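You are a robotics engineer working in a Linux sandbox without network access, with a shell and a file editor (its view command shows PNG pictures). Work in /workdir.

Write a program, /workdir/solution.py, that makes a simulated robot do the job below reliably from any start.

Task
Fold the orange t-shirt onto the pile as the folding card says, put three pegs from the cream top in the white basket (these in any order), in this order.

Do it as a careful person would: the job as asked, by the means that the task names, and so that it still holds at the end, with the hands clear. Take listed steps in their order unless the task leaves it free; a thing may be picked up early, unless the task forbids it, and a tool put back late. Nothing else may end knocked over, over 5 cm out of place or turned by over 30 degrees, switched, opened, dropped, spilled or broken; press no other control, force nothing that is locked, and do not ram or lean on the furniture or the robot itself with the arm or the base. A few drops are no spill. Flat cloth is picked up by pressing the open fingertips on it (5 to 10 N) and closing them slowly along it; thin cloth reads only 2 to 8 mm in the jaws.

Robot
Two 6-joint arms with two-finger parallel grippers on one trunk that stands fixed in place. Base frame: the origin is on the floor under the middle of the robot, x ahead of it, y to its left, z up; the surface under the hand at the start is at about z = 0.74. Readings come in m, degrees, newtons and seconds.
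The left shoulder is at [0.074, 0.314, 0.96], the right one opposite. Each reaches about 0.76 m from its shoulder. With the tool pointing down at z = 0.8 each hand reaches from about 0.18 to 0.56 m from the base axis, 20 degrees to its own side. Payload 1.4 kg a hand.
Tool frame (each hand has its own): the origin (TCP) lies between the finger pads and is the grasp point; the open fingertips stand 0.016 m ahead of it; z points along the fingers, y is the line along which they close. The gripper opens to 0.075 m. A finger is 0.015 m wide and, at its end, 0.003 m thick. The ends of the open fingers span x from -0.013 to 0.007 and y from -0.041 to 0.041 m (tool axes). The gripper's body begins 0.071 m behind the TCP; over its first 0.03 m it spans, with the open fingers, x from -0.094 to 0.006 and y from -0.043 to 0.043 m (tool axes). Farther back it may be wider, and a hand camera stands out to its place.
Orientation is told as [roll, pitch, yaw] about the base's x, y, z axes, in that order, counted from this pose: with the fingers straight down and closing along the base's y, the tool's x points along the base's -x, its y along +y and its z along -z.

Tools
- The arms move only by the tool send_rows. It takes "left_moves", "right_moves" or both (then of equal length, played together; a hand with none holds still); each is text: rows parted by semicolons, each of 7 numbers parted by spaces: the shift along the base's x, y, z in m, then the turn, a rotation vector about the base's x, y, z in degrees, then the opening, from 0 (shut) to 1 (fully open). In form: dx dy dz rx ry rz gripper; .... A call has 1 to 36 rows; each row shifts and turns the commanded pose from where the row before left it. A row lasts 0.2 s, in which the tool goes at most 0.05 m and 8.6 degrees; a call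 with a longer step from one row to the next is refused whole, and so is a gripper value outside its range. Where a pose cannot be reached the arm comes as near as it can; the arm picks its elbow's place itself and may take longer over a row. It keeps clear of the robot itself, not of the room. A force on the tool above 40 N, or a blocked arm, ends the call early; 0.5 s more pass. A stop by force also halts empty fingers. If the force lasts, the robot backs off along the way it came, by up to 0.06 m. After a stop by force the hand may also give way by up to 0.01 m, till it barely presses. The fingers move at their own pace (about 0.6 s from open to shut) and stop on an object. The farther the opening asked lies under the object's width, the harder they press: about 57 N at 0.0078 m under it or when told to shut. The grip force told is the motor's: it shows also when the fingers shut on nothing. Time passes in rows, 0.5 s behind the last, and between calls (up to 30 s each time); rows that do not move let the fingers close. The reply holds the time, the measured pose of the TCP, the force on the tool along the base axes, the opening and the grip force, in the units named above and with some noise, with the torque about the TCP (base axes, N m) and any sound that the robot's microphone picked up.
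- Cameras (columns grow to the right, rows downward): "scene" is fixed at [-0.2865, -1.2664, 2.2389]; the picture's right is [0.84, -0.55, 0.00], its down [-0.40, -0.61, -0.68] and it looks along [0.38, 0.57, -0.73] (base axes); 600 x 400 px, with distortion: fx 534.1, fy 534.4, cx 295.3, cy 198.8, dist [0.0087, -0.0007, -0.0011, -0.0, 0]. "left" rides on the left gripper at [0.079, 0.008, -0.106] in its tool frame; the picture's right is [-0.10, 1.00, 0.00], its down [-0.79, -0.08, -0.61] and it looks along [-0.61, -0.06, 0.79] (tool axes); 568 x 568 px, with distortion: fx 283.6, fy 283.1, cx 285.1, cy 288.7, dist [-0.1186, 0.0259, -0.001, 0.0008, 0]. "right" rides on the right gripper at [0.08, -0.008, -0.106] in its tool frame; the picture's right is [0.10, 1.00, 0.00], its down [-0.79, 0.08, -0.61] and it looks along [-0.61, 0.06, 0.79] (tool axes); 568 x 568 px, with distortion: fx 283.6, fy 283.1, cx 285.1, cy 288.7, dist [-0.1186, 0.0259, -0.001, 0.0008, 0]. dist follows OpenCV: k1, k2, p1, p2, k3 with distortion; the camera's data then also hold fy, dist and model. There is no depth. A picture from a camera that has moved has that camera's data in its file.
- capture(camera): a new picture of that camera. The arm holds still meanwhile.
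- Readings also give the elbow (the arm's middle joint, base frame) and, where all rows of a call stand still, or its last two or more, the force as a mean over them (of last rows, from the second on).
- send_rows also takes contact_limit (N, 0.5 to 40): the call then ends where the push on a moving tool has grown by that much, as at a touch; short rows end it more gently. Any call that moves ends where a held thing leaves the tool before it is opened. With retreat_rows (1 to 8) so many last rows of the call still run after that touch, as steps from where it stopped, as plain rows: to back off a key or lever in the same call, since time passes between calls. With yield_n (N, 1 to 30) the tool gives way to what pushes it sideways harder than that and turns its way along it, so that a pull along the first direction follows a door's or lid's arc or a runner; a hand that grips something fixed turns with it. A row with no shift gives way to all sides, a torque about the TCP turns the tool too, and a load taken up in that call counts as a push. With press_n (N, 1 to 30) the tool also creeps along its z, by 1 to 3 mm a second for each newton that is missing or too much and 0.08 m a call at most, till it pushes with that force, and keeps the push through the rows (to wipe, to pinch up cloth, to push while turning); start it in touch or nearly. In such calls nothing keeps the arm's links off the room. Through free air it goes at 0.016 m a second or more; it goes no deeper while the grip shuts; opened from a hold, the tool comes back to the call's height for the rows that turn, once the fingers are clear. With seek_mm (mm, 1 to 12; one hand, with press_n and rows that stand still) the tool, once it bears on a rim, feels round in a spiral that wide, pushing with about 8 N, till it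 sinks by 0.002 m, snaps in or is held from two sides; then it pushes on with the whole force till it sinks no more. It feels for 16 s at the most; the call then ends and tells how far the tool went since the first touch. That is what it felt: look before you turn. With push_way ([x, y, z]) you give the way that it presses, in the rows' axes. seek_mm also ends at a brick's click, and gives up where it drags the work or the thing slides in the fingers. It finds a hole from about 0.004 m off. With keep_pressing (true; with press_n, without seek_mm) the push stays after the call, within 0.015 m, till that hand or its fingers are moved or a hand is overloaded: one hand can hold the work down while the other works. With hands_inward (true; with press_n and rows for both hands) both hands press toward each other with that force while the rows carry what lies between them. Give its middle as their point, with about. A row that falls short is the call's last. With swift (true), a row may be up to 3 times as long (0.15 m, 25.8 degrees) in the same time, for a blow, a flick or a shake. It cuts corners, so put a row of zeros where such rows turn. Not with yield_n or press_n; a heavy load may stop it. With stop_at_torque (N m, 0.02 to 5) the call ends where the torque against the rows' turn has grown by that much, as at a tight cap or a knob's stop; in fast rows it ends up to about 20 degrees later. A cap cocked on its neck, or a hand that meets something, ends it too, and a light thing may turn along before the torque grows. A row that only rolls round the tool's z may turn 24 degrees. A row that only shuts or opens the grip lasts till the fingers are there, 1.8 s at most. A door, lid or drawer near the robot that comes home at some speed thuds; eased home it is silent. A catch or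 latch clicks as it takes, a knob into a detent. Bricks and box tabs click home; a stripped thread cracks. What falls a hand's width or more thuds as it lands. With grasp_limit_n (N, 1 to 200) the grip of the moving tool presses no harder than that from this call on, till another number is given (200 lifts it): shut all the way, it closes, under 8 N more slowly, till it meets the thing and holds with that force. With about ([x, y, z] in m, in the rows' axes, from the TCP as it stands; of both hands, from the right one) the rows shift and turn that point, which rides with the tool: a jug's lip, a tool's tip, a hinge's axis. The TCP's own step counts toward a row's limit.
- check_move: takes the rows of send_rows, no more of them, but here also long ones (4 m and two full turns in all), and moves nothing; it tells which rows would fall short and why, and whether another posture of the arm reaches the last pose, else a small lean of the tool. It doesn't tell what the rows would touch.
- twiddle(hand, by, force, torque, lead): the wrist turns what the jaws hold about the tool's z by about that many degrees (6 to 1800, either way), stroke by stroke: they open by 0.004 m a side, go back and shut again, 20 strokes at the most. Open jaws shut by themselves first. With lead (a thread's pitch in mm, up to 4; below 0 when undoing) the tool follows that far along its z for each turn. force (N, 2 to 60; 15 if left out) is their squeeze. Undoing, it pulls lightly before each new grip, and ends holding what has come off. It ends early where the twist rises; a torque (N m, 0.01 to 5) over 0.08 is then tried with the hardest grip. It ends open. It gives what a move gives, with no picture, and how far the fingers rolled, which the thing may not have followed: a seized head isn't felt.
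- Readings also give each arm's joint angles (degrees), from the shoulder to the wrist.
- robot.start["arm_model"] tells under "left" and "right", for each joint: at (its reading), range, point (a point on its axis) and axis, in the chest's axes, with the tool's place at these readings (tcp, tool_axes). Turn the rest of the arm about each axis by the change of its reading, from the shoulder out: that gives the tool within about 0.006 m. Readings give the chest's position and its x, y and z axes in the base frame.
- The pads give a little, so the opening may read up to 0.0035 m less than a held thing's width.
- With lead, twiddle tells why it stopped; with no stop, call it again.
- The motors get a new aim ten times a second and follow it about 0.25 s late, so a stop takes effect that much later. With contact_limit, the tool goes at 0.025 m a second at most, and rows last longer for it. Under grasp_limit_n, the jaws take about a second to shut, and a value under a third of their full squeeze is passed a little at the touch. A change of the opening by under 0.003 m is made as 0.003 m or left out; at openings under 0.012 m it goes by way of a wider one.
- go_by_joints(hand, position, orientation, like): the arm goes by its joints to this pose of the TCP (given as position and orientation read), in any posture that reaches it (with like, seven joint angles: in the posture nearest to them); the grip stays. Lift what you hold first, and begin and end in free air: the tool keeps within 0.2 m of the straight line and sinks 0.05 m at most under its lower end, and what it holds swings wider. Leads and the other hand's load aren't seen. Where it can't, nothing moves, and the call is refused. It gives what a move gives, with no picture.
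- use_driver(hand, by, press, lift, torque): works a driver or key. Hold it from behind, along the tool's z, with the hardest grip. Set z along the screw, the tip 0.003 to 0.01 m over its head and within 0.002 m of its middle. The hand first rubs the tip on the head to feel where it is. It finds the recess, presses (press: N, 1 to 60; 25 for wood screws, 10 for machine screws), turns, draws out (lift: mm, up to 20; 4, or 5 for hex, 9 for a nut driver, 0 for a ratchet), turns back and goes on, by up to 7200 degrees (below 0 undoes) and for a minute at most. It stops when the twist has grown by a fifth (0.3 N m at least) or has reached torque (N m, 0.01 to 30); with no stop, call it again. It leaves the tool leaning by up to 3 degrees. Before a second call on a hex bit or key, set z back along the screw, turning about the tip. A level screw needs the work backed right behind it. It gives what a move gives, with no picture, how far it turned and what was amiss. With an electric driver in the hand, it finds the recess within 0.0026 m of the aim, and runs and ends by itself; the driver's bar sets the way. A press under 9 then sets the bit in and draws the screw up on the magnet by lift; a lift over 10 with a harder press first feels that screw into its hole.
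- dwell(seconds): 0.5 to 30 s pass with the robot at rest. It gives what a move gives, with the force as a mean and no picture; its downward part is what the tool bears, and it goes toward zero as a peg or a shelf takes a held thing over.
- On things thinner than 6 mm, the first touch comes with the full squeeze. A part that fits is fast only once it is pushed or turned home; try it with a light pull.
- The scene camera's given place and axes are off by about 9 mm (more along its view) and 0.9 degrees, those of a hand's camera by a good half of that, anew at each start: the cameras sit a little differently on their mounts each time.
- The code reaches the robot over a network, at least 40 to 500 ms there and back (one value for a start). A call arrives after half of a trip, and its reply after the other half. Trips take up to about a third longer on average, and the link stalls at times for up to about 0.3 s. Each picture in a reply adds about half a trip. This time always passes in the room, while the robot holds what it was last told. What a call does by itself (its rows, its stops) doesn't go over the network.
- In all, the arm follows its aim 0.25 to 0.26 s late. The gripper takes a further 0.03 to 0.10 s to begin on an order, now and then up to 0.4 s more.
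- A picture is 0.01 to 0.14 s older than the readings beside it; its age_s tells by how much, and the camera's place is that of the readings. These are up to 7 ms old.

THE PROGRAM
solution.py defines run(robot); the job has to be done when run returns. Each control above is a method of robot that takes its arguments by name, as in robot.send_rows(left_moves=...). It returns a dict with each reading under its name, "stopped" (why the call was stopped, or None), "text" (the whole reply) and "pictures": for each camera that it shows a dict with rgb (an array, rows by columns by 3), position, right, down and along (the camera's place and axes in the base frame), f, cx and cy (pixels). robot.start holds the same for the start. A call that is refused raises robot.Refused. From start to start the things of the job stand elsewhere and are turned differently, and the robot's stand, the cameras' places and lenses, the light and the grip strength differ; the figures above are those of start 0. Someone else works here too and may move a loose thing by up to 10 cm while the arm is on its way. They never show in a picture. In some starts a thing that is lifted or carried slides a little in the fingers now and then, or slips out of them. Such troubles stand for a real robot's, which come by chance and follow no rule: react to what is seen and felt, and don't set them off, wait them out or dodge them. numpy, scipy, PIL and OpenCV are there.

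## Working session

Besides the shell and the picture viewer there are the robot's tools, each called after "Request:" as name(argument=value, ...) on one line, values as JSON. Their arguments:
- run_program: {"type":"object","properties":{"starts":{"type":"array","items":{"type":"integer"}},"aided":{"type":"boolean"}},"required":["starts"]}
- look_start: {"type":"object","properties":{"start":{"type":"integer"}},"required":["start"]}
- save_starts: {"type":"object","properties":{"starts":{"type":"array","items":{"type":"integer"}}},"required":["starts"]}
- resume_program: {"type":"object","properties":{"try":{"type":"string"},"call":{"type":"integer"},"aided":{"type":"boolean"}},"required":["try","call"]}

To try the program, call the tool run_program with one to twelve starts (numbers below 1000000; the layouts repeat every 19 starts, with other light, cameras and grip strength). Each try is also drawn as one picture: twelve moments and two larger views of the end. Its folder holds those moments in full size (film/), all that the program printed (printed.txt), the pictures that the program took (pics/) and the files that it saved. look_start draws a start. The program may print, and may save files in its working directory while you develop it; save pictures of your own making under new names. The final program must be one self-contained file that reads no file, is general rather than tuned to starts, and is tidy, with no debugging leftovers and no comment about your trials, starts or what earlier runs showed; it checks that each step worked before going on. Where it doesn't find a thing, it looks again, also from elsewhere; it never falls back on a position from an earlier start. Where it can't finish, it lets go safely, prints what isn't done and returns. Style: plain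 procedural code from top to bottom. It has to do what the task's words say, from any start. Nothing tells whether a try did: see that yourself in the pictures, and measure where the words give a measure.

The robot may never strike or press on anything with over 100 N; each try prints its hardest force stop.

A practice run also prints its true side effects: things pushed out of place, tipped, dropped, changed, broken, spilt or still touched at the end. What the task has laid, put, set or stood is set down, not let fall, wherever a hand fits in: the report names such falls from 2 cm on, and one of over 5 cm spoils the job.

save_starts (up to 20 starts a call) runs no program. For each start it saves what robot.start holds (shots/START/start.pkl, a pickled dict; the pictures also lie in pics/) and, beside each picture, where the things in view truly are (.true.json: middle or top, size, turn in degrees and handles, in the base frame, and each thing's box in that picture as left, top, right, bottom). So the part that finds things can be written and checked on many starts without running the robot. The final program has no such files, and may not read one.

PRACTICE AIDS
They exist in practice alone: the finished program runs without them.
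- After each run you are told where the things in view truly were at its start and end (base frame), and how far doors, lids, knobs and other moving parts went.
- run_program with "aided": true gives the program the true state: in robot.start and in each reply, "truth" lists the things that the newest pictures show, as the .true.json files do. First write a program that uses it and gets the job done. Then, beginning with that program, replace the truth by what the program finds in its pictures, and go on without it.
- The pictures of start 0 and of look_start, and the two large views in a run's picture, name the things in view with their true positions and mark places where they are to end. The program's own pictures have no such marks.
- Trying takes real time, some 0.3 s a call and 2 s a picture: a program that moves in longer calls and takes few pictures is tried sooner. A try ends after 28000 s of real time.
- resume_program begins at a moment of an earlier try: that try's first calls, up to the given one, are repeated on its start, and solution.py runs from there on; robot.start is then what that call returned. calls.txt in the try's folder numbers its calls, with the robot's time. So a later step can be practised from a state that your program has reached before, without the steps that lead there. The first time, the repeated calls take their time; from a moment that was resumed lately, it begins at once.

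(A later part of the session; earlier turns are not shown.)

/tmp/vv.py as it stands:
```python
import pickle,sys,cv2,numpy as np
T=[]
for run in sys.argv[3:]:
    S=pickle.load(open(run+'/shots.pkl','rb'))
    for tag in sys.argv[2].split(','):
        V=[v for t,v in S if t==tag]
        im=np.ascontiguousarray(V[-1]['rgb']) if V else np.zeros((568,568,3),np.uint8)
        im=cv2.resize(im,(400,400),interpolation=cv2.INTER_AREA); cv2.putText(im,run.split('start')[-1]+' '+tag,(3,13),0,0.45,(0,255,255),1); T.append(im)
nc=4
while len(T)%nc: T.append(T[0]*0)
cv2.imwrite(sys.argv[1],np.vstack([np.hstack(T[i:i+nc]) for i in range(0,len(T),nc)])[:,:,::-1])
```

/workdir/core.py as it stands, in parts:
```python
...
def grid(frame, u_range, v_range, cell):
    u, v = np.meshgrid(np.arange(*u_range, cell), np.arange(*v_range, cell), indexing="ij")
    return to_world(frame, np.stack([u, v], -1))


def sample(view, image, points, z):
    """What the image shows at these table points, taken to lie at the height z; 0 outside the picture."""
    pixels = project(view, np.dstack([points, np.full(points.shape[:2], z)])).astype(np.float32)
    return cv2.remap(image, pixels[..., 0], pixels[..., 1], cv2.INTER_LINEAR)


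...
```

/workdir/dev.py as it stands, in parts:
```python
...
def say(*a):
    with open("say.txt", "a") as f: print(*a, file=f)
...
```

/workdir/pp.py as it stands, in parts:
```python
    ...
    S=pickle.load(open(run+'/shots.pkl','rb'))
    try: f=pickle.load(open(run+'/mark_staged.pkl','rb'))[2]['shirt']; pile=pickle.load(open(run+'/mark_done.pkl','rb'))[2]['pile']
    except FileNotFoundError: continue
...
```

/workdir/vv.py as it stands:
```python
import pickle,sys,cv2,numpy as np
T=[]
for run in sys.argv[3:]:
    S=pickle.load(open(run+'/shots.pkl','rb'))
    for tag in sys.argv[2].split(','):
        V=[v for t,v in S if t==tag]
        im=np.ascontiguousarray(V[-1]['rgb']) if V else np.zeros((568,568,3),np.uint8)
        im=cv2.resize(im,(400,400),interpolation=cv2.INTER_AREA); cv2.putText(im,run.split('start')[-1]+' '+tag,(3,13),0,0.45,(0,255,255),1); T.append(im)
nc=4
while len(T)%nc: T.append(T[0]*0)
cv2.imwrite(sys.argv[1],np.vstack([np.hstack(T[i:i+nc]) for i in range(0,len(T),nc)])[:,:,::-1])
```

View /workdir/v/a.png

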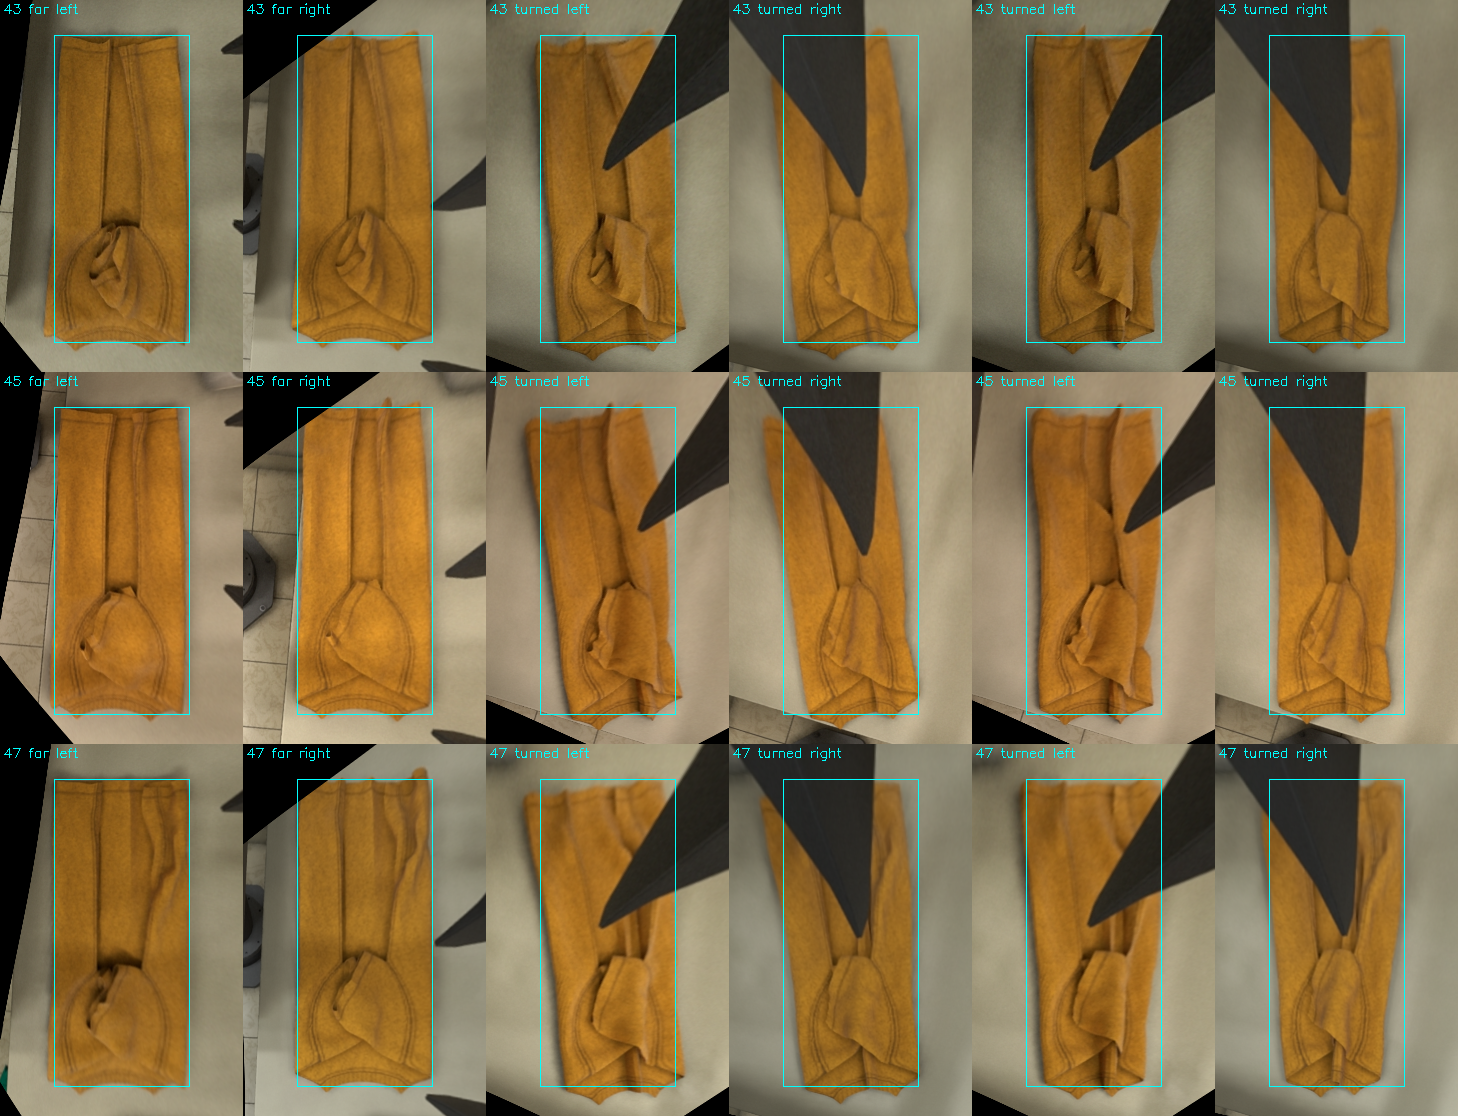

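View /workdir/v/b.png

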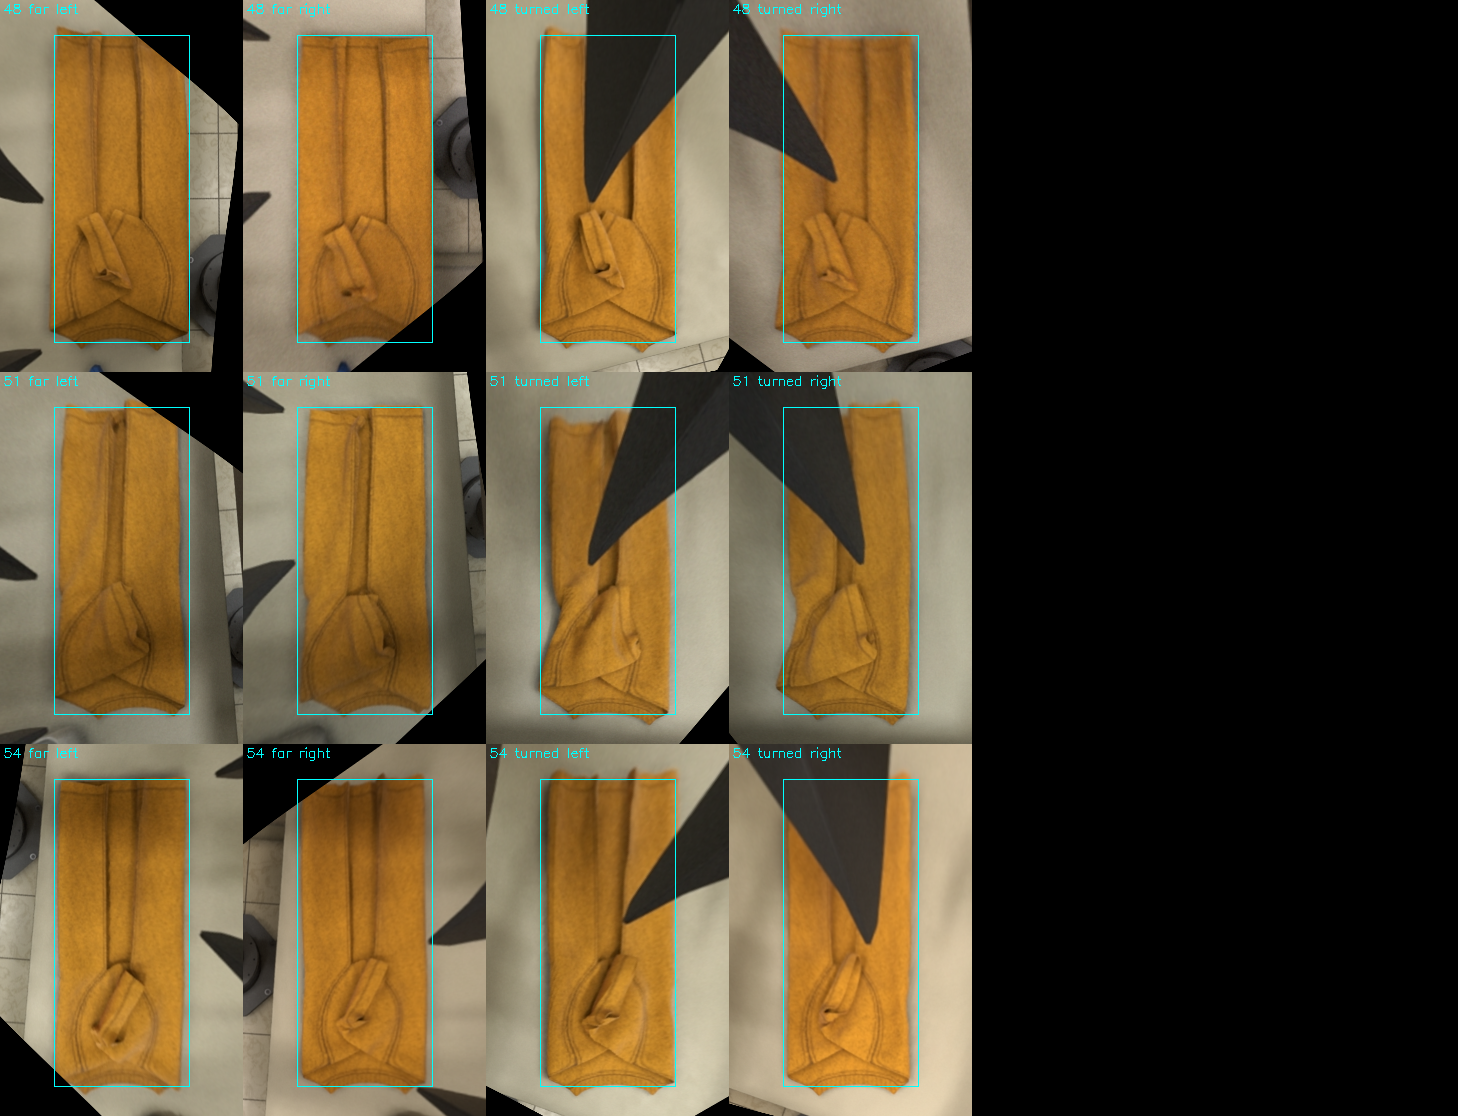

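```bash
cd /workdir && for r in runs/018_* runs/019_* runs/020_* runs/021_*; do echo $r; awk '/^tow lean|MARK staged/,/^towed/' $r/say.txt | grep -E '^(tow lean|down|pinched|  #.*grasp_limit)' | cut -c1-170; done 2>&1 | head -150
```

```text
runs/018_start27
down r [-1.2 -1.6  0.6] rot [ 0.8  0.3 -0.3]
  #89 send_rows ['grasp_limit_n'] t=148.9 wall=1089 stop=None | r [0.3109, -0.0208, 0.7636] F[0.0, 0.1, 9.8] w0.0042 55.2
pinched [0.0042] r [-0.5  2.7  2. ] rot [-0.2  0.6 -0.5]
down r [-1.2 -2.6  1.6] rot [ 0.8  0.5 -0.3]
  #94 send_rows ['grasp_limit_n'] t=155.8 wall=1153 stop=None | r [0.3101, -0.0291, 0.7625] F[0.1, 0.0, 11.5] w0.0034 55.1
pinched [0.0034] r [-1.8 -3.9  1.3] rot [ 0.7  1.  -0.4]
down r [-2.3 -3.1  3.3] rot [ 1.3  0.5 -0.4]
  #99 send_rows ['grasp_limit_n'] t=162.6 wall=1224 stop=None | r [0.3088, -0.0339, 0.7624] F[1.0, -1.4, 12.6] w0.0034 54.9
pinched [0.0034] r [-3.1 -7.1  1. ] rot [ 2.   1.  -0.4]
runs/018_start33
down r [-1.1 -0.3  0.2] rot [-0.4  0.6 -0.2]
pinched [0.0081] r [0.1 5.9 1.8] rot [-2.3  0.7 -0.3]
runs/018_start36
down r [-0.9 -0.7 -1.2] rot [-0.1  0.4 -0.1]
pinched [0.0061] r [0.9 0.9 0.9] rot [-0.2 -0.1 -0. ]
runs/018_start38
runs/018_start40
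down r [ 1.6 -1.2 -0.6] rot [-0.1  0.1 -0.2]
  #84 send_rows ['grasp_limit_n'] t=137.5 wall=939 stop=None | r [0.4996, -0.2417, 0.7594] F[-0.7, 1.4, 12.4] w0.0058 51.0
pinched [0.0058] r [-0.   5.3  0.6] rot [-1.7  0.1 -0.4]
runs/018_start60
down r [-0.3 -2.8 -1. ] rot [ 0.3  0.5 -0.5]
  #84 send_rows ['grasp_limit_n'] t=128.3 wall=899 stop=None | r [0.3197, -0.0649, 0.7608] F[-0.6, 0.4, 11.1] w0.0053 53.0
pinched [0.0053] r [-0.1  4.   0.7] rot [-1.7  0.6 -0.6]
runs/019_start27
down r [2.6 1.6 2.2] rot [ 0.5 -1.2 -0.7]
  #94 send_rows ['grasp_limit_n'] t=154.0 wall=1132 stop=None | r [0.3119, -0.0394, 0.7633] F[1.4, -0.4, 11.8] w0.005 54.6
pinched [0.005] [54.6] r [4.2 4.1 2.1] rot [-0.3 -1.4 -0.7]
runs/019_start33
down r [2.9 0.1 2.5] rot [-0.4 -0.5 -0.7]
  #95 send_rows ['grasp_limit_n'] t=163.4 wall=1251 stop=None | r [0.509, -0.1896, 0.761] F[0.0, 1.6, 10.6] w0.004 51.4
pinched [0.004] [51.4] r [1.7 5.8 3.3] rot [-2.  -0.4 -0.8]
down r [2.5 1.4 2.6] rot [-0.1 -0.7 -0.9]
  #100 send_rows ['grasp_limit_n'] t=171.8 wall=1331 stop=None | r [0.5081, -0.1843, 0.7609] F[-4.1, -0.5, 11.9] w0.0067 49.7
pinched [0.0067] [49.7] r [2.1 5.8 3.4] rot [-1.5 -0.8 -1. ]
runs/019_start36
down r [-2.3  0.1 -0.5] rot [-0.5  0.6 -0. ]
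  #103 send_rows ['grasp_limit_n'] t=192.0 wall=1406 stop=None | r [0.524, -0.1738, 0.759] F[-3.4, 0.3, 11.0] w0.0044 53.0
pinched [0.0044] [53.0] r [-3.   5.1  1.1] rot [-2.1  0.7 -0.2]
down r [-0.9 -0.4 -0.3] rot [-0.5  0.3  0.4]
  #108 send_rows ['grasp_limit_n'] t=199.3 wall=1462 stop=None | r [0.5243, -0.1665, 0.7589] F[-2.0, -0.4, 11.7] w0.0046 52.6
pinched [0.0046] [52.6] r [-1.6  5.6  1.1] rot [-1.9  0.4  0.3]
runs/019_start38
down r [ 2.9 -1.3  0.9] rot [-0.1 -0.2 -0.7]
  #101 send_rows ['grasp_limit_n'] t=153.0 wall=1178 stop=None | r [0.4028, -0.1168, 0.7603] F[-1.1, 0.6, 12.0] w0.0057 54.1
pinched [0.0057] [54.1] r [2.  6.3 1.5] rot [-2.2  0.3 -0.7]
runs/019_start40
down r [-0.6 -1.1 -0.9] rot [-0.1  0.1 -0.4]
  #97 send_rows ['grasp_limit_n'] t=146.4 wall=1124 stop=None | r [0.4811, -0.2598, 0.7601] F[-2.6, 1.5, 11.1] w0.0058 51.4
pinched [0.0058] [51.4] r [-0.2  4.5  0.8] rot [-1.9 -0.2 -0.5]
runs/019_start60
down r [-0.7 -2.2  0.3] rot [ 0.6  0.3 -0.2]
  #91 send_rows ['grasp_limit_n'] t=136.7 wall=1088 stop=None | r [0.3216, -0.0289, 0.7617] F[-1.1, 0.0, 11.0] w0.0044 53.3
pinched [0.0044] [53.3] r [0.5 4.3 1.4] rot [-1.2  0.3 -0.3]
down r [-0.1 -1.3  0.6] rot [ 0.3  0.2 -0. ]
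  #96 send_rows ['grasp_limit_n'] t=143.2 wall=1144 stop=None | r [0.3218, -0.0217, 0.7615] F[-1.7, -1.5, 11.6] w0.0053 53.1
pinched [0.0053] [53.1] r [1.4 6.5 1.3] rot [-1.7  0.1 -0.1]
runs/020_start20
tow lean 0.36
down r [-3.4  1.6 -0.9] rot [-2.3  1.7 -0.3]
  #110 send_rows ['grasp_limit_n'] t=189.2 wall=1171 stop=None | r [0.5225, -0.0134, 0.7622] F[-3.6, -1.9, 10.4] w0.0047 50.7
pinched [0.0047] [50.7] r [-1.3  4.3  0.4] rot [-2.9  1.6 -0.4]
down r [-3.9  1.2  0.1] rot [-2.   1.3 -0.2]
  #115 send_rows ['grasp_limit_n'] t=195.8 wall=1237 stop=None | r [0.5216, -0.0063, 0.7626] F[-0.2, 1.4, 9.9] w0.0049 50.7
pinched [0.0049] [50.7] r [-2.   6.1  0.7] rot [-3.4  1.1 -0.1]
runs/020_start24
runs/020_start26
tow lean 0.5
down r [-2.1 -2.7 -3. ] rot [ 1.1  2.3 -1.6]
  #96 send_rows ['grasp_limit_n'] t=194.1 wall=1092 stop=None | r [0.4918, -0.2039, 0.7636] F[-1.3, -0.1, 10.4] w0.0032 56.1
pinched [0.0032] [56.1] r [-2.5  1.1 -2.3] rot [-0.   1.9 -1.6]
down r [-3.2 -0.5 -2.1] rot [ 1.2  2.4 -1.5]
  #101 send_rows ['grasp_limit_n'] t=202.8 wall=1145 stop=None | r [0.4867, -0.1964, 0.7642] F[-0.6, 0.3, 10.0] w0.0038 56.2
pinched [0.0038] [56.2] r [-5.   3.  -1.9] rot [ 0.   2.4 -1.4]
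down r [-2.7  0.6 -2.3] rot [ 1.8  2.4 -1.7]
  #106 send_rows ['grasp_limit_n'] t=211.2 wall=1201 stop=None | r [0.4899, -0.1987, 0.7636] F[-1.1, 0.0, 11.0] w0.0038 51.4
pinched [0.0038] [51.4] r [-3.9  5.3 -2.1] rot [ 0.7  2.3 -1.9]
runs/020_start29
tow lean 0.5
down r [-2.6 -0.9 -1.1] rot [ 0.1  1.4 -0.4]
  #82 send_rows ['grasp_limit_n'] t=148.4 wall=823 stop=None | r [0.3472, -0.1702, 0.7636] F[-1.0, 0.3, 10.0] w0.006 49.8
pinched [0.006] [49.8] r [0.8 4.1 0.6] rot [-1.3  1.  -0.2]
runs/020_start31
tow lean 0.4
down r [-2.2 -1.6 -2.3] rot [ 0.1  0.7 -0.5]
  #93 send_rows ['grasp_limit_n'] t=182.3 wall=956 stop=None | r [0.5059, -0.0096, 0.7623] F[-2.6, 0.1, 8.9] w0.0052 55.1
pinched [0.0052] [55.1] r [ 0.7  1.8 -0.5] rot [-1.   0.4 -0.4]
runs/020_start42
tow lean 0.0
down r [ 0.5 -1.5  0.7] rot [ 0.5 -0.1 -0.4]
  #83 send_rows ['grasp_limit_n'] t=154.4 wall=837 stop=None | r [0.3799, -0.0783, 0.7626] F[-2.5, -0.7, 11.3] w0.0059 50.7
pinched [0.0059] [50.7] r [1.7 4.4 2. ] rot [-1.2  0.2 -0.6]
runs/021_start43
tow lean 0.5
down r [-3.8 -2.2 -1.8] rot [ 0.   1.4 -0.1]
  #98 send_rows ['grasp_limit_n'] t=177.0 wall=1076 stop=None | r [0.3701, -0.199, 0.7625] F[-2.0, -0.2, 12.1] w0.0041 49.9
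pinched [0.0041] [49.9] r [-3.4  3.4 -0.5] rot [-1.6  1.1 -0.2]
down r [-2.5 -2.3 -1.9] rot [0.3 1.6 0.2]
  #103 send_rows ['grasp_limit_n'] t=184.5 wall=1148 stop=None | r [0.3719, -0.1968, 0.7619] F[-3.8, -0.1, 14.0] w0.0041 49.7
pinched [0.0041] [49.7] r [-1.3  5.2 -0.9] rot [-1.9  1.3 -0.1]
down r [-4.6  0.1 -1.3] rot [ 0.9  1.6 -0.1]
  #108 send_rows ['grasp_limit_n'] t=191.9 wall=1224 stop=None | r [0.3686, -0.1932, 0.7625] F[-2.4, -0.4, 12.4] w0.0041 49.7
pinched [0.0041] [49.7] r [-4.6  7.  -0.6] rot [-0.7  1.6 -0.3]
runs/021_start45
tow lean 0.5
down r [-2.3  0.1 -0.8] rot [ 0.2  0.8 -0. ]
  #90 send_rows ['grasp_limit_n'] t=168.8 wall=996 stop=None | r [0.4801, -0.1946, 0.7677] F[-0.9, 0.7, 10.3] w0.0042 56.4
pinched [0.0042] [56.4] r [-2.4  4.  -0. ] rot [-1.3  0.8 -0. ]
down r [-3.  -1.  -2.1] rot [0.6 1.3 0.2]
  #95 send_rows ['grasp_limit_n'] t=176.8 wall=1078 stop=None | r [0.4792, -0.1915, 0.7673] F[-2.1, -0.3, 8.9] w0.0042 47.8
pinched [0.0042] [47.8] r [-3.2  6.1 -0.6] rot [-1.6  1.2  0.2]
down r [-2.8 -0.9 -1.6] rot [ 0.3  1.3 -0.3]
  #100 send_rows ['grasp_limit_n'] t=184.7 wall=1145 stop=None | r [0.4793, -0.1928, 0.7672] F[-1.2, 1.1, 10.7] w0.004 50.5
pinched [0.004] [50.5] r [-3.6  4.  -1.1] rot [-1.4  1.4 -0.2]
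runs/021_start47
tow lean 0.5
down r [-1.7  0.6 -3. ] rot [-0.3  1.1 -0.2]
  #95 send_rows ['grasp_limit_n'] t=164.3 wall=949 stop=None | r [0.4663, -0.2261, 0.7619] F[0.1, 0.1, 9.7] w0.0045 46.2
pinched [0.0045] [46.2] r [-0.5  5.8 -2. ] rot [-1.7  0.9 -0.2]
down r [-3.3 -0.7 -3.1] rot [ 0.   1.4 -0.1]
  #100 send_rows ['grasp_limit_n'] t=172.6 wall=1035 stop=None | r [0.4651, -0.2264, 0.7613] F[-2.4, 0.6, 11.3] w0.0045 60.1
pinched [0.0045] [60.1] r [-1.7  4.3 -2.1] rot [-1.7  1.4 -0. ]
runs/021_start48
tow lean 0.5
down r [-0.3 -0.3 -0.3] rot [ 0.2  1.2 -0.3]
  #82 send_rows ['grasp_limit_n'] t=155.1 wall=951 stop=None | r [0.364, -0.1739, 0.7633] F[-1.4, 0.3, 11.9] w0.0065 37.8
pinched [0.0065] [37.8] r [1.5 4.4 0.5] rot [-1.3  1.1 -0.1]
runs/021_start51
tow lean 0.32
down r [-1.7 -3.3 -0.7] rot [-2.5  0.6 -0.1]
  #88 send_rows ['grasp_limit_n'] t=148.5 wall=989 stop=None | r [0.492, -0.1878, 0.7596] F[-2.1, 1.0, 11.0] w0.0036 56.0
pinched [0.0036] [56.0] r [-2.2  3.8  0.5] rot [-4.6  1.   0.1]
down r [-2.4 -2.4 -0. ] rot [-2.1  0.6  0. ]
  #93 send_rows ['grasp_limit_n'] t=156.2 wall=1069 stop=None | r [0.4916, -0.1854, 0.7599] F[-2.1, 1.1, 10.1] w0.0039 60.1
pinched [0.0039] [60.1] r [-2.1  5.1  1.6] rot [-4.4  0.9  0.1]
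down r [-3.8  0.1  1.6] rot [-2.   0.9 -0.1]
  #98 send_rows ['grasp_limit_n'] t=164.2 wall=1144 stop=None | r [0.4895, -0.1871, 0.7589] F[-2.3, -0.5, 9.7] w0.0053 55.7
pinched [0.0053] [55.7] r [-4.2  1.7  0.2] rot [-3.   1.2 -0. ]
runs/021_start54
tow lean 0.2
down r [ 1.8 -0.5  0.5] rot [-0.1 -0.1 -0.4]
  #82 send_rows ['grasp_limit_n'] t=140.8 wall=853 stop=None | r [0.5461, -0.1603, 0.7584] F[2.5, 1.4, 11.6] w0.0053 52.3
pinched [0.0053] [52.3] r [2.  5.  2.2] rot [-1.9 -0.4 -0.4]
```

```bash
cd /workdir && awk '/^ROUND 0/,/^ROUND 2/' runs/021_start43/say.txt | cut -c1-230 | head -70; awk '/MARK far/,/MARK turned/' runs/021_start51/say.txt | cut -c1-300
```

```text
ROUND 0 [0.736  0.244  1.5708] 0.64165473 [array([0.4509, 0.4385, 2.8207]), array([0.4532, 0.1454, 0.9823]), array([ 0.2455, -0.6086, -2.9666])] 3
  #147 send_rows [] t=259.2 wall=1683 stop=None | l [0.2671, 0.2115, 0.9925] F[3.3, -0.2, 1.2] w0.0745 0.1 | r [0.2761, -0.4451, 0.9977] F[2.2, -2.0, 1.1] w0.0751 0.1
peg grasp left [0.4509 0.4385 2.8207] 0.31322754842900846
  #148 send_rows [] t=262.3 wall=1686 stop=None | l [0.4326, 0.4156, 0.8546] F[-0.6, -5.8, 2.8] w0.0415 0.0
peg seen [0.4563 0.4387 2.8036] [  5.4443   0.2075 -17.1075]
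peg grasp left [0.4563 0.4387 2.8036] 0.3456214337907868
  #150 send_rows [] t=264.0 wall=1690 stop=stopped in row 2 (left hand): the arm was blocked (forearm on something outside); the commanded pose is now the measured one | l [0.4424, 0.416, 0.845] F[1.1, -2.2, -1.4] w0.0415 0.1
  #151 send_rows [] t=264.8 wall=1692 stop=None | l [0.4447, 0.4175, 0.8397] F[-4.9, -9.6, 2.4] w0.0415 0.0
  #152 send_rows [] t=265.9 wall=1693 stop=stopped in row 2 (left hand): the arm was blocked; the commanded pose is now the measured one | l [0.4497, 0.4172, 0.8351] F[0.9, -0.1, -1.1] w0.0415 0.1
  #153 send_rows [] t=267.3 wall=1695 stop=stopped in row 3 (left hand): the arm was blocked; the commanded pose is now the measured one | l [0.4573, 0.421, 0.8203] F[-1.2, -0.7, -0.8] w0.0415 0.1
  #154 send_rows [] t=268.7 wall=1696 stop=stopped in row 2 (left hand): the arm was blocked; the commanded pose is now the measured one | l [0.4633, 0.4218, 0.8123] F[-0.8, -1.0, -1.4] w0.0415 0.0
peg seen [0.4572 0.4349 2.8033] [ 0.8324 -3.8393 -0.294 ]
  #156 send_rows [] t=270.2 wall=1699 stop=None | l [0.4636, 0.425, 0.797] F[-0.4, -5.2, 4.8] w0.0415 0.0
  #157 send_rows [] t=271.3 wall=1701 stop=stopped in row 1 (left hand): the arm was blocked; the commanded pose is now the measured one | l [0.4586, 0.4227, 0.7831] F[-2.1, -1.9, -2.3] w0.0415 0.0
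  #158 send_rows ['contact_limit'] t=273.5 wall=1703 stop=stopped in row 1 (left hand): the force on the tool changed by as much as was asked; the commanded pose now lies on the row's line, as far along as the tool got | l [0.4558
felt False [ 18.4642 -14.8543  37.5733]
  #159 send_rows ['contact_limit'] t=275.6 wall=1705 stop=stopped in row 1 (left hand): the force on the tool changed by as much as was asked; the commanded pose now lies on the row's line, as far along as the tool got | l [0.4566
felt False [ 19.5238 -14.1154  36.7949]
  #160 send_rows ['contact_limit'] t=277.6 wall=1708 stop=stopped in row 1 (left hand): the force on the tool changed by as much as was asked; the commanded pose now lies on the row's line, as far along as the tool got | l [0.4563
felt False [ 19.5129 -14.1171  36.3854]
  #161 send_rows ['grasp_limit_n'] t=279.7 wall=1710 stop=None | l [0.4562, 0.4205, 0.7815] F[1.4, 0.2, 0.2] w0.0 0.2
peg held 0.0 0.2 l [0. 0. 0.] rot [0. 0. 0.]
TROUBLE the fingers missed a peg Traceback (most recent call last):
  File "solution.py", line 1653, in gather_pegs
    bring_peg(job, peg)
    ~~~~~~~~~^^^^^^^^^^
  File "solution.py", line 1629, in bring_peg
    put_in_basket(job, "left", pick_peg(job, "left", peg))
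                               ~~~~~~~~^^^^^^^^^^^^^^^^^^
  File "solution.py", line 1522, in pick_peg
    raise Trouble("the fingers missed a peg")
<run_path>.Trouble: the fingers missed a peg

  #162 send_rows [] t=280.9 wall=1712 stop=None | l [0.4562, 0.4206, 0.7815] F[0.8, -0.8, -0.9] w0.038 0.0
  #163 send_rows [] t=282.2 wall=1713 stop=None | l [0.4605, 0.4207, 0.8582] F[-0.4, -1.3, -1.6] w0.038 0.0
  #164 send_rows [] t=283.7 wall=1715 stop=None | r [0.2756, -0.446, 0.9975] F[0.5, -0.6, -0.1] w0.038 0.1
  #165 send_rows [] t=284.5 wall=1716 stop=None | r [0.2756, -0.446, 0.9975] F[-0.4, -0.9, 0.4] w0.038 0.1
  #166 send_rows [] t=287.3 wall=1720 stop=None | l [0.2758, 0.2327, 1.0152] F[-1.8, 0.4, -1.9] w0.0751 0.0 | r [0.2864, -0.6285, 1.0144] F[-3.2, 4.5, -3.8] w0.0751 0.0
  #169 send_rows [] t=289.9 wall=1726 stop=None | l [0.4201, 0.309, 0.9828] F[-6.0, -0.8, -3.1] w0.0751 0.0 | r [0.4365, -0.7007, 0.9858] F[-5.2, 5.0, -1.4] w0.0751 0.1
  #172 send_rows [] t=293.0 wall=1733 stop=None | l [0.6206, 0.2462, 0.8822] F[-5.1, 0.3, -0.5] w0.0751 0.1
ROUND 1 [0.736  0.244  1.5708] 0.6441239 [array([0.4526, 0.1456, 0.9815]), array([0.4503, 0.4385, 2.8209]), array([ 0.2456, -0.6092, -2.9571])] 3
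  #174 send_rows [] t=296.5 wall=1739 stop=None | l [0.2673, 0.2123, 0.9958] F[3.7, 0.3, 1.2] w0.0751 0.1 | r [0.2787, -0.4479, 0.9964] F[3.6, -2.2, 1.3] w0.0751 0.0
peg grasp left [0.4503 0.4385 2.8209] 0.31291559794231877
  #175 send_rows [] t=299.5 wall=1743 stop=None | l [0.4317, 0.416, 0.8559] F[-2.3, -5.5, 2.5] w0.0423 0.1
peg seen [0.4566 0.439  2.804 ] [  6.3082   0.4591 -16.9443]
peg grasp left [0.4566 0.439  2.804 ] 0.34500498210819497
  #177 send_rows [] t=301.2 wall=1747 stop=stopped in row 2 (left hand): the arm was blocked; the commanded pose is now the measured one | l [0.4427, 0.4174, 0.8457] F[-0.4, -0.4, -2.4] w0.0423 0.1
  #178 send_rows [] t=302.1 wall=1748 stop=None | l [0.4439, 0.4172, 0.8392] F[-6.0, -7.6, 1.6] w0.0423 0.0
  #179 send_rows [] t=303.2 wall=1750 stop=stopped in row 2 (left hand): the arm was blocked (forearm on something outside); the commanded pose is now the measured one | l [0.4481, 0.4176, 0.8308] F[-1.4, -0.9, -1.4] w0.0423 0.1
  #180 send_rows [] t=304.3 wall=1751 stop=stopped in row 2 (left hand): the arm was blocked; the commanded pose is now the measured one | l [0.4576, 0.4208, 0.8194] F[2.9, -2.9, 1.6] w0.0423 0.1
  #181 send_rows [] t=305.4 wall=1753 stop=None | l [0.4495, 0.4203, 0.8102] F[-1.1, -6.6, 4.8] w0.0423 0.0
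peg seen [0.4551 0.438  2.8073] [-1.556  -0.9605  3.3398]
  #183 send_rows [] t=306.6 wall=1756 stop=None | l [0.4553, 0.4226, 0.803] F[-0.1, -5.5, 4.1] w0.0423 0.0
  #184 send_rows [] t=307.4 wall=1757 stop=None | l [0.4577, 0.421, 0.7928] F[7.4, -16.5, 10.2] w0.0423 0.0
  #185 send_rows ['contact_limit'] t=309.1 wall=1759 stop=stopped in row 5 (left hand): the force on the tool changed by as much as was asked; the commanded pose now lies on the row's line, as far along as the tool got | l [0.4631
felt False [ 27.953  -21.3978  41.3543]
  #186 send_rows ['contact_limit'] t=311.2 wall=1762 stop=stopped in row 2 (left hand): the force on the tool changed by as much as was asked; the commanded pose now lies on the row's line, as far along as the tool got | l [0.4599
felt False [ 24.6793 -18.1874  39.4322]
  #187 send_rows ['contact_limit'] t=313.4 wall=1765 stop=stopped in row 2 (left hand): the force on the tool changed by as much as was asked; the commanded pose now lies on the row's line, as far along as the tool got | l [0.4596
felt False [ 24.9355 -17.8022  39.1136]
  #188 send_rows ['grasp_limit_n'] t=315.8 wall=1768 stop=None | l [0.4596, 0.4198, 0.7837] F[1.2, 0.3, -1.2] w0.0 0.1
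peg held 0.0 0.1 l [ 0.2 -0.7 -0. ] rot [ 0.1 -0.   0.1]
TROUBLE the fingers missed a peg Traceback (most recent call last):
  File "solution.py", line 1653, in gather_pegs
    bring_peg(job, peg)
    ~~~~~~~~~^^^^^^^^^^
  File "solution.py", line 1629, in bring_peg
    put_in_basket(job, "left", pick_peg(job, "left", peg))
                               ~~~~~~~~^^^^^^^^^^^^^^^^^^
  File "solution.py", line 1522, in pick_peg
MARK far call 52
folding place 0.5008474910792499 [ 0.2424 -0.1511  0.15  ] [ 0.1356 -0.04  ] (array([0.34 , 0.045]), np.float64(0.5671356291088545))
  #53 send_rows [] t=81.4 wall=483 stop=None | l [0.3956, 0.0308, 0.7823] F[0.8, 0.2, 1.3] w0.0081 0.1 | r [0.3585, -0.2037, 0.7774] F[0.5, -0.2, 2.2] w0.0076 0.0
above l [0.7 0.4 1.9] rot [-0.3  0.5 -0. ] r [-2.7 -0.2  1.2] rot [0.2 0.1 0.1]
  #54 send_rows [] t=83.0 wall=500 stop=None | l [0.3942, 0.0305, 0.7623] F[-1.0, 0.2, 6.1] w0.0081 0.1 | r [0.36, -0.2041, 0.7582] F[-1.6, 0.9, 6.6] w0.0076 0.4
down l [-0.4 -0.8  0.2] rot [-0.1  0.4  0.1] r [-1.3 -0.7  0. ] rot [0.6 0.2 0.1]
  #55 send_rows [] t=88.2 wall=565 stop=None | l [0.3531, -0.0718, 0.7649] F[-2.9, 2.9, 7.7] w0.0081 0.1 | r [0.5724, -0.0653, 0.7628] F[-8.0, -4.8, 6.3] w0.0076 0.1
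slid l [5.4 3.3 3.3] rot [-0.2 -1.1  0.7] r [ 5.5 -8.5  3.9] rot [0.9 1.3 0.6]
  #56 send_rows [] t=89.0 wall=576 stop=None | l [0.3518, -0.0749, 0.7652] F[4.1, 0.3, 6.8] w0.0081 0.1 | r [0.5717, -0.0641, 0.763] F[-1.8, -2.5, 6.3] w0.0076 0.1 right hand out of reach, approached as far as the arm can: row 1 (row 1: the arm would meet the other arm; short by 0.005 m and 1.0 degr
slid l [0. 0. 0.] rot [0. 0. 0.] r [0. 0. 0.] rot [0. 0. 0.]
  #57 send_rows [] t=89.9 wall=586 stop=None | l [0.3516, -0.0752, 0.7657] F[4.5, -0.6, 4.7] w0.0081 0.0 | r [0.562, -0.0633, 0.7643] F[8.2, 1.8, 2.0] w0.0076 0.0 left hand out of reach, approached as far as the arm can: row 1 (row 1: the arm would meet the other arm; short by 0.025 m and 1.0 degree
  #58 send_rows [] t=90.9 wall=598 stop=None | l [0.3412, -0.0665, 0.79] F[2.3, -1.7, -0.8] w0.0081 0.0 | r [0.5591, -0.0653, 0.7895] F[6.5, 4.4, -0.4] w0.0076 0.0
  #59 send_rows [] t=93.9 wall=603 stop=None | l [0.3155, 0.0071, 0.9559] F[-1.3, 3.0, -0.8] w0.075 0.1 | r [0.3171, -0.2665, 0.9691] F[3.1, 0.9, 0.7] w0.0748 0.1
near 0.75352955 [ -8.007  -15.4584 -87.2665]
WIDTH [0.1636 0.172 ]
TURNED [ -7.0158  18.7826 -98.9754]
MARK turned call 61
```

```bash
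cd /workdir && ls runs/021_start43 runs/021_start43/film; python3 - <<'E'
import pickle
L=pickle.load(open('/workdir/runs/021_start43/log.pkl','rb'))
for i in (148,150,153,158):
    print(i,L[i][2]['left_joint angles'],L[i][2]['left_elbow'],L[i][2]['left_orientation'],L[i][2]['left_position'])
print(L[150][2]['text'])
E
python3 - <<'E'
import pickle,cv2,numpy as np
S=pickle.load(open('/workdir/runs/021_start43/shots.pkl','rb'))
V=[v for t,v in S if t=='peg'][:2]+[v for t,v in S if t=='around' and v['name']=='left'][:2]
cv2.imwrite('/workdir/v/a.png',np.vstack([np.hstack([v['rgb'] for v in V[:2]]),np.hstack([v['rgb'] for v in V[2:]])])[:,:,::-1])
E
```

```text
runs/021_start43:
calls.txt
film
film.png
log.pkl
mark_done.pkl
mark_far.pkl
mark_half.pkl
mark_near.pkl
mark_patted.pkl
mark_slid.pkl
mark_staged.pkl
mark_survey.pkl
mark_turned.pkl
pics
printed.txt
say.txt
shots.pkl
solution.py

runs/021_start43/film:
00_0s.png
01_18s.png
02_44s.png
03_72s.png
04_102s.png
05_132s.png
06_174s.png
07_225s.png
08_280s.png
09_351s.png
10_434s.png
11_520s.png
148 [-23.9, 20.3, 0.0, 111.9, 27.0, 64.1, -43.5] [0.1621, 0.3452, 1.208] [-3.5, -32.6, -23.4] [0.4326, 0.4156, 0.8546]
150 [-23.6, 21.9, 0.0, 112.9, 22.5, 63.4, -44.3] [0.1679, 0.347, 1.205] [-1.8, -34.4, -25.6] [0.4424, 0.416, 0.845]
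153 [-23.2, 26.2, 0.0, 113.8, 14.6, 63.9, -44.0] [0.1849, 0.3541, 1.1967] [0.8, -35.8, -27.0] [0.4573, 0.421, 0.8203]
158 [-23.4, 31.3, 0.0, 116.5, 6.9, 63.6, -43.3] [0.2041, 0.362, 1.186] [0.1, -36.0, -26.0] [0.4558, 0.4203, 0.7833]
t: 264.0
left_position: [0.4424, 0.416, 0.845]
left_orientation: [-1.8, -34.4, -25.6]
left_force: [1.1, -2.2, -1.4]
left_moment: [0.06, -0.04, -0.01]
left_width: 0.0415
left_gripper_force: 0.1
left_joint angles: [-23.6, 21.9, 0.0, 112.9, 22.5, 63.4, -44.3]
left_elbow: [0.1679, 0.347, 1.205]
right_position: [0.2758, -0.4453, 0.9975]
right_orientation: [-0.4, 0.0, 0.1]
right_force: [0.0, -0.2, 0.2]
right_moment: [-0.03, -0.01, -0.03]
right_width: 0.0751
right_gripper_force: 0.1
right_joint angles: [-29.0, 5.4, 0.0, 94.9, 79.4, 90.4, -29.1]
right_elbow: [0.0991, -0.322, 1.223]
left joints allow a turn about the tool's z of: [70.0, -170.0]
the left forearm leant on something, up to 28 N
chest position: [-0.0, 0.0001, 0.9601]
chest axes: [[1.0, 0.0, 0.0], [0.0, 1.0, 0.0], [0.0, 0.0, 1.0]]
stops so far: 1
stopped in row 2 (left hand): the arm was blocked (forearm on something outside); the commanded pose is now the measured one
```

View /workdir/runs/021_start43/film.png

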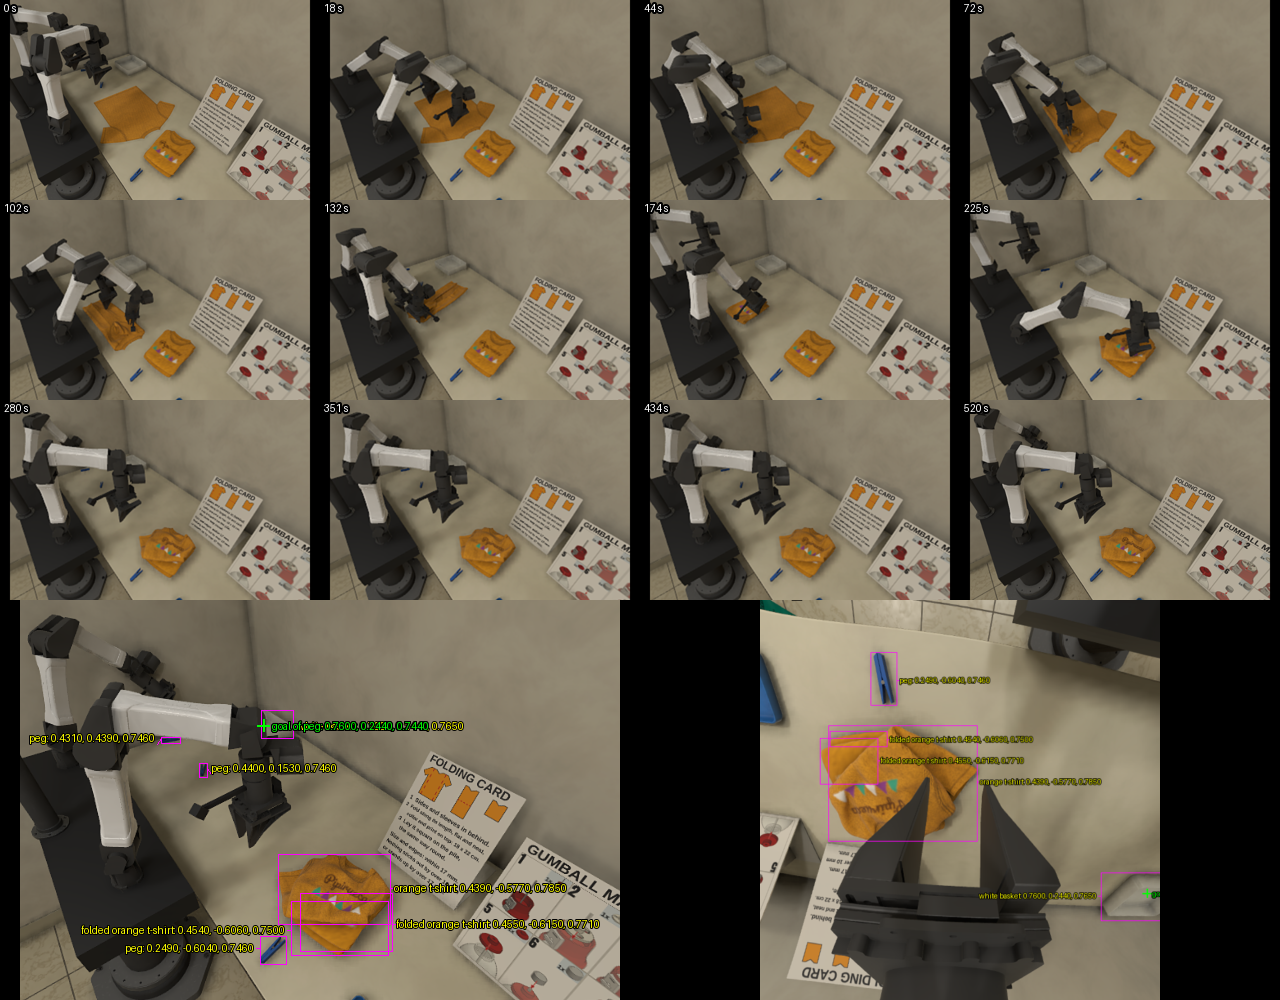

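View /workdir/v/a.png

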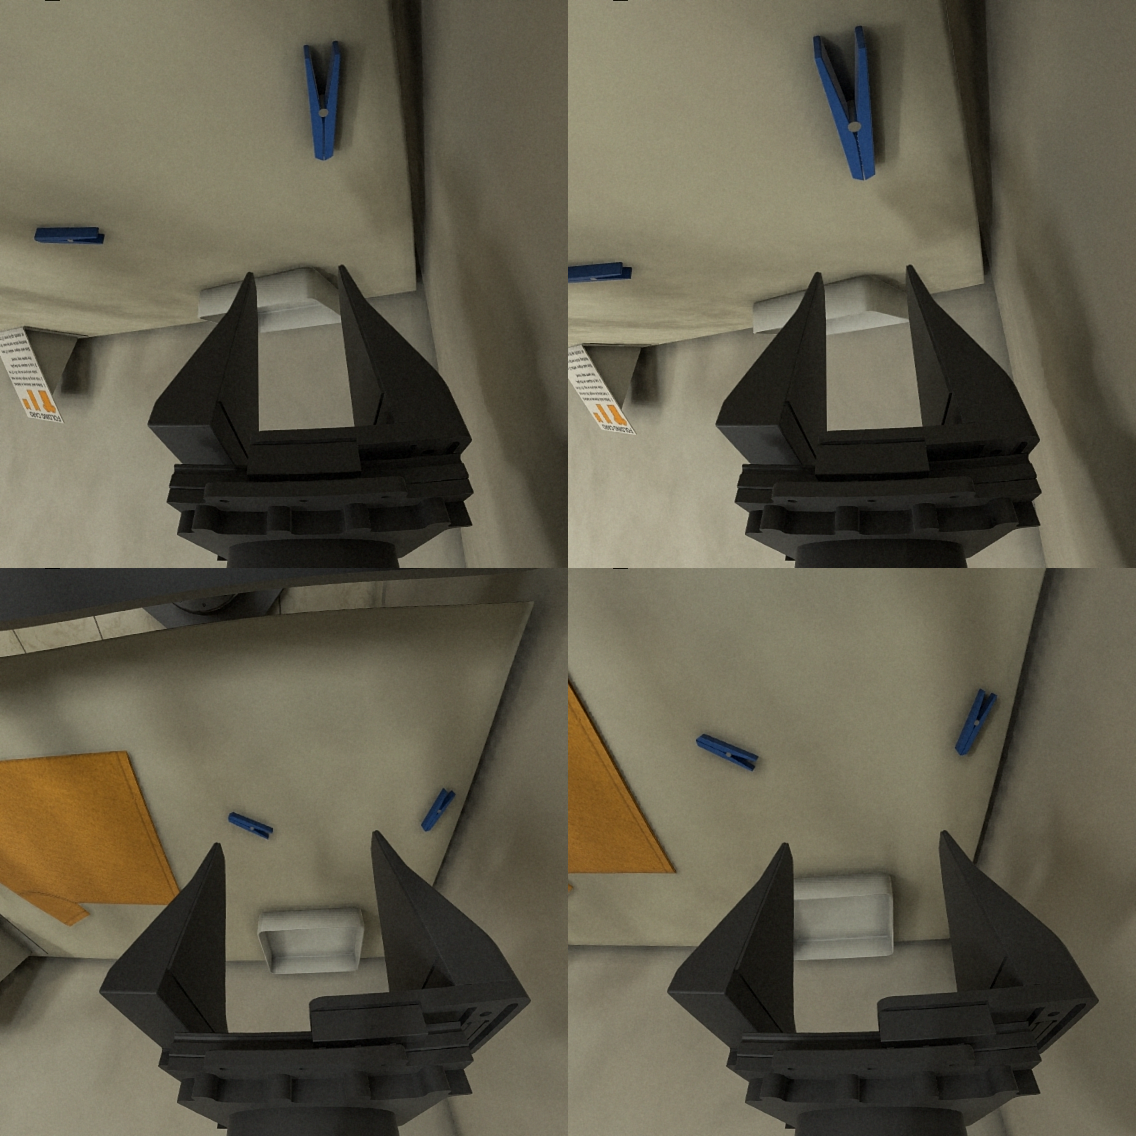

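```bash
cd /workdir && cat > /tmp/te.py <<'E'
import sys,pickle,os
sys.path.insert(0,'/workdir')
from core import *
T=[];cell=.0006
for run in sys.argv[2:]:
    S=pickle.load(open(run+'/shots.pkl','rb')); f=pickle.load(open(run+'/mark_staged.pkl','rb'))[2]['shirt']
    v=[v for t,v in S if t=='staged' and v['name']=='right'][0]
    G=grid(f,(-.01,.24),(-.13,.0),cell); im=np.ascontiguousarray(sample(v,v['rgb'],G,.748)[::-1,::-1])
    w=[l.split()[1] for l in open(run+'/say.txt').read().split('MARK staged')[1].split('towed')[0].split('\n') if l.startswith('pinched')]
    g=im.astype(np.float32); im=np.clip((g-g.mean((0,1))*.35)*1.6*110/g.mean(),0,255).astype(np.uint8)
    cv2.putText(im,run.split('start')[-1]+' '+' '.join(x[5:-1] for x in w),(3,13),0,0.45,(0,255,255),1); T.append(im)
nc=8
while len(T)%nc: T.append(T[0]*0)
cv2.imwrite(sys.argv[1],np.vstack([np.hstack(T[i:i+nc]) for i in range(0,len(T),nc)])[:,:,::-1])
E
cp /tmp/te.py te.py; python3 te.py v/a.png runs/019_* runs/020_start20 runs/020_start29 runs/020_start31 runs/020_start42 runs/021_*; python3 vv.py v/b.png tow runs/021_* runs/020_start20 runs/020_start31
```

```text
(no output)
```

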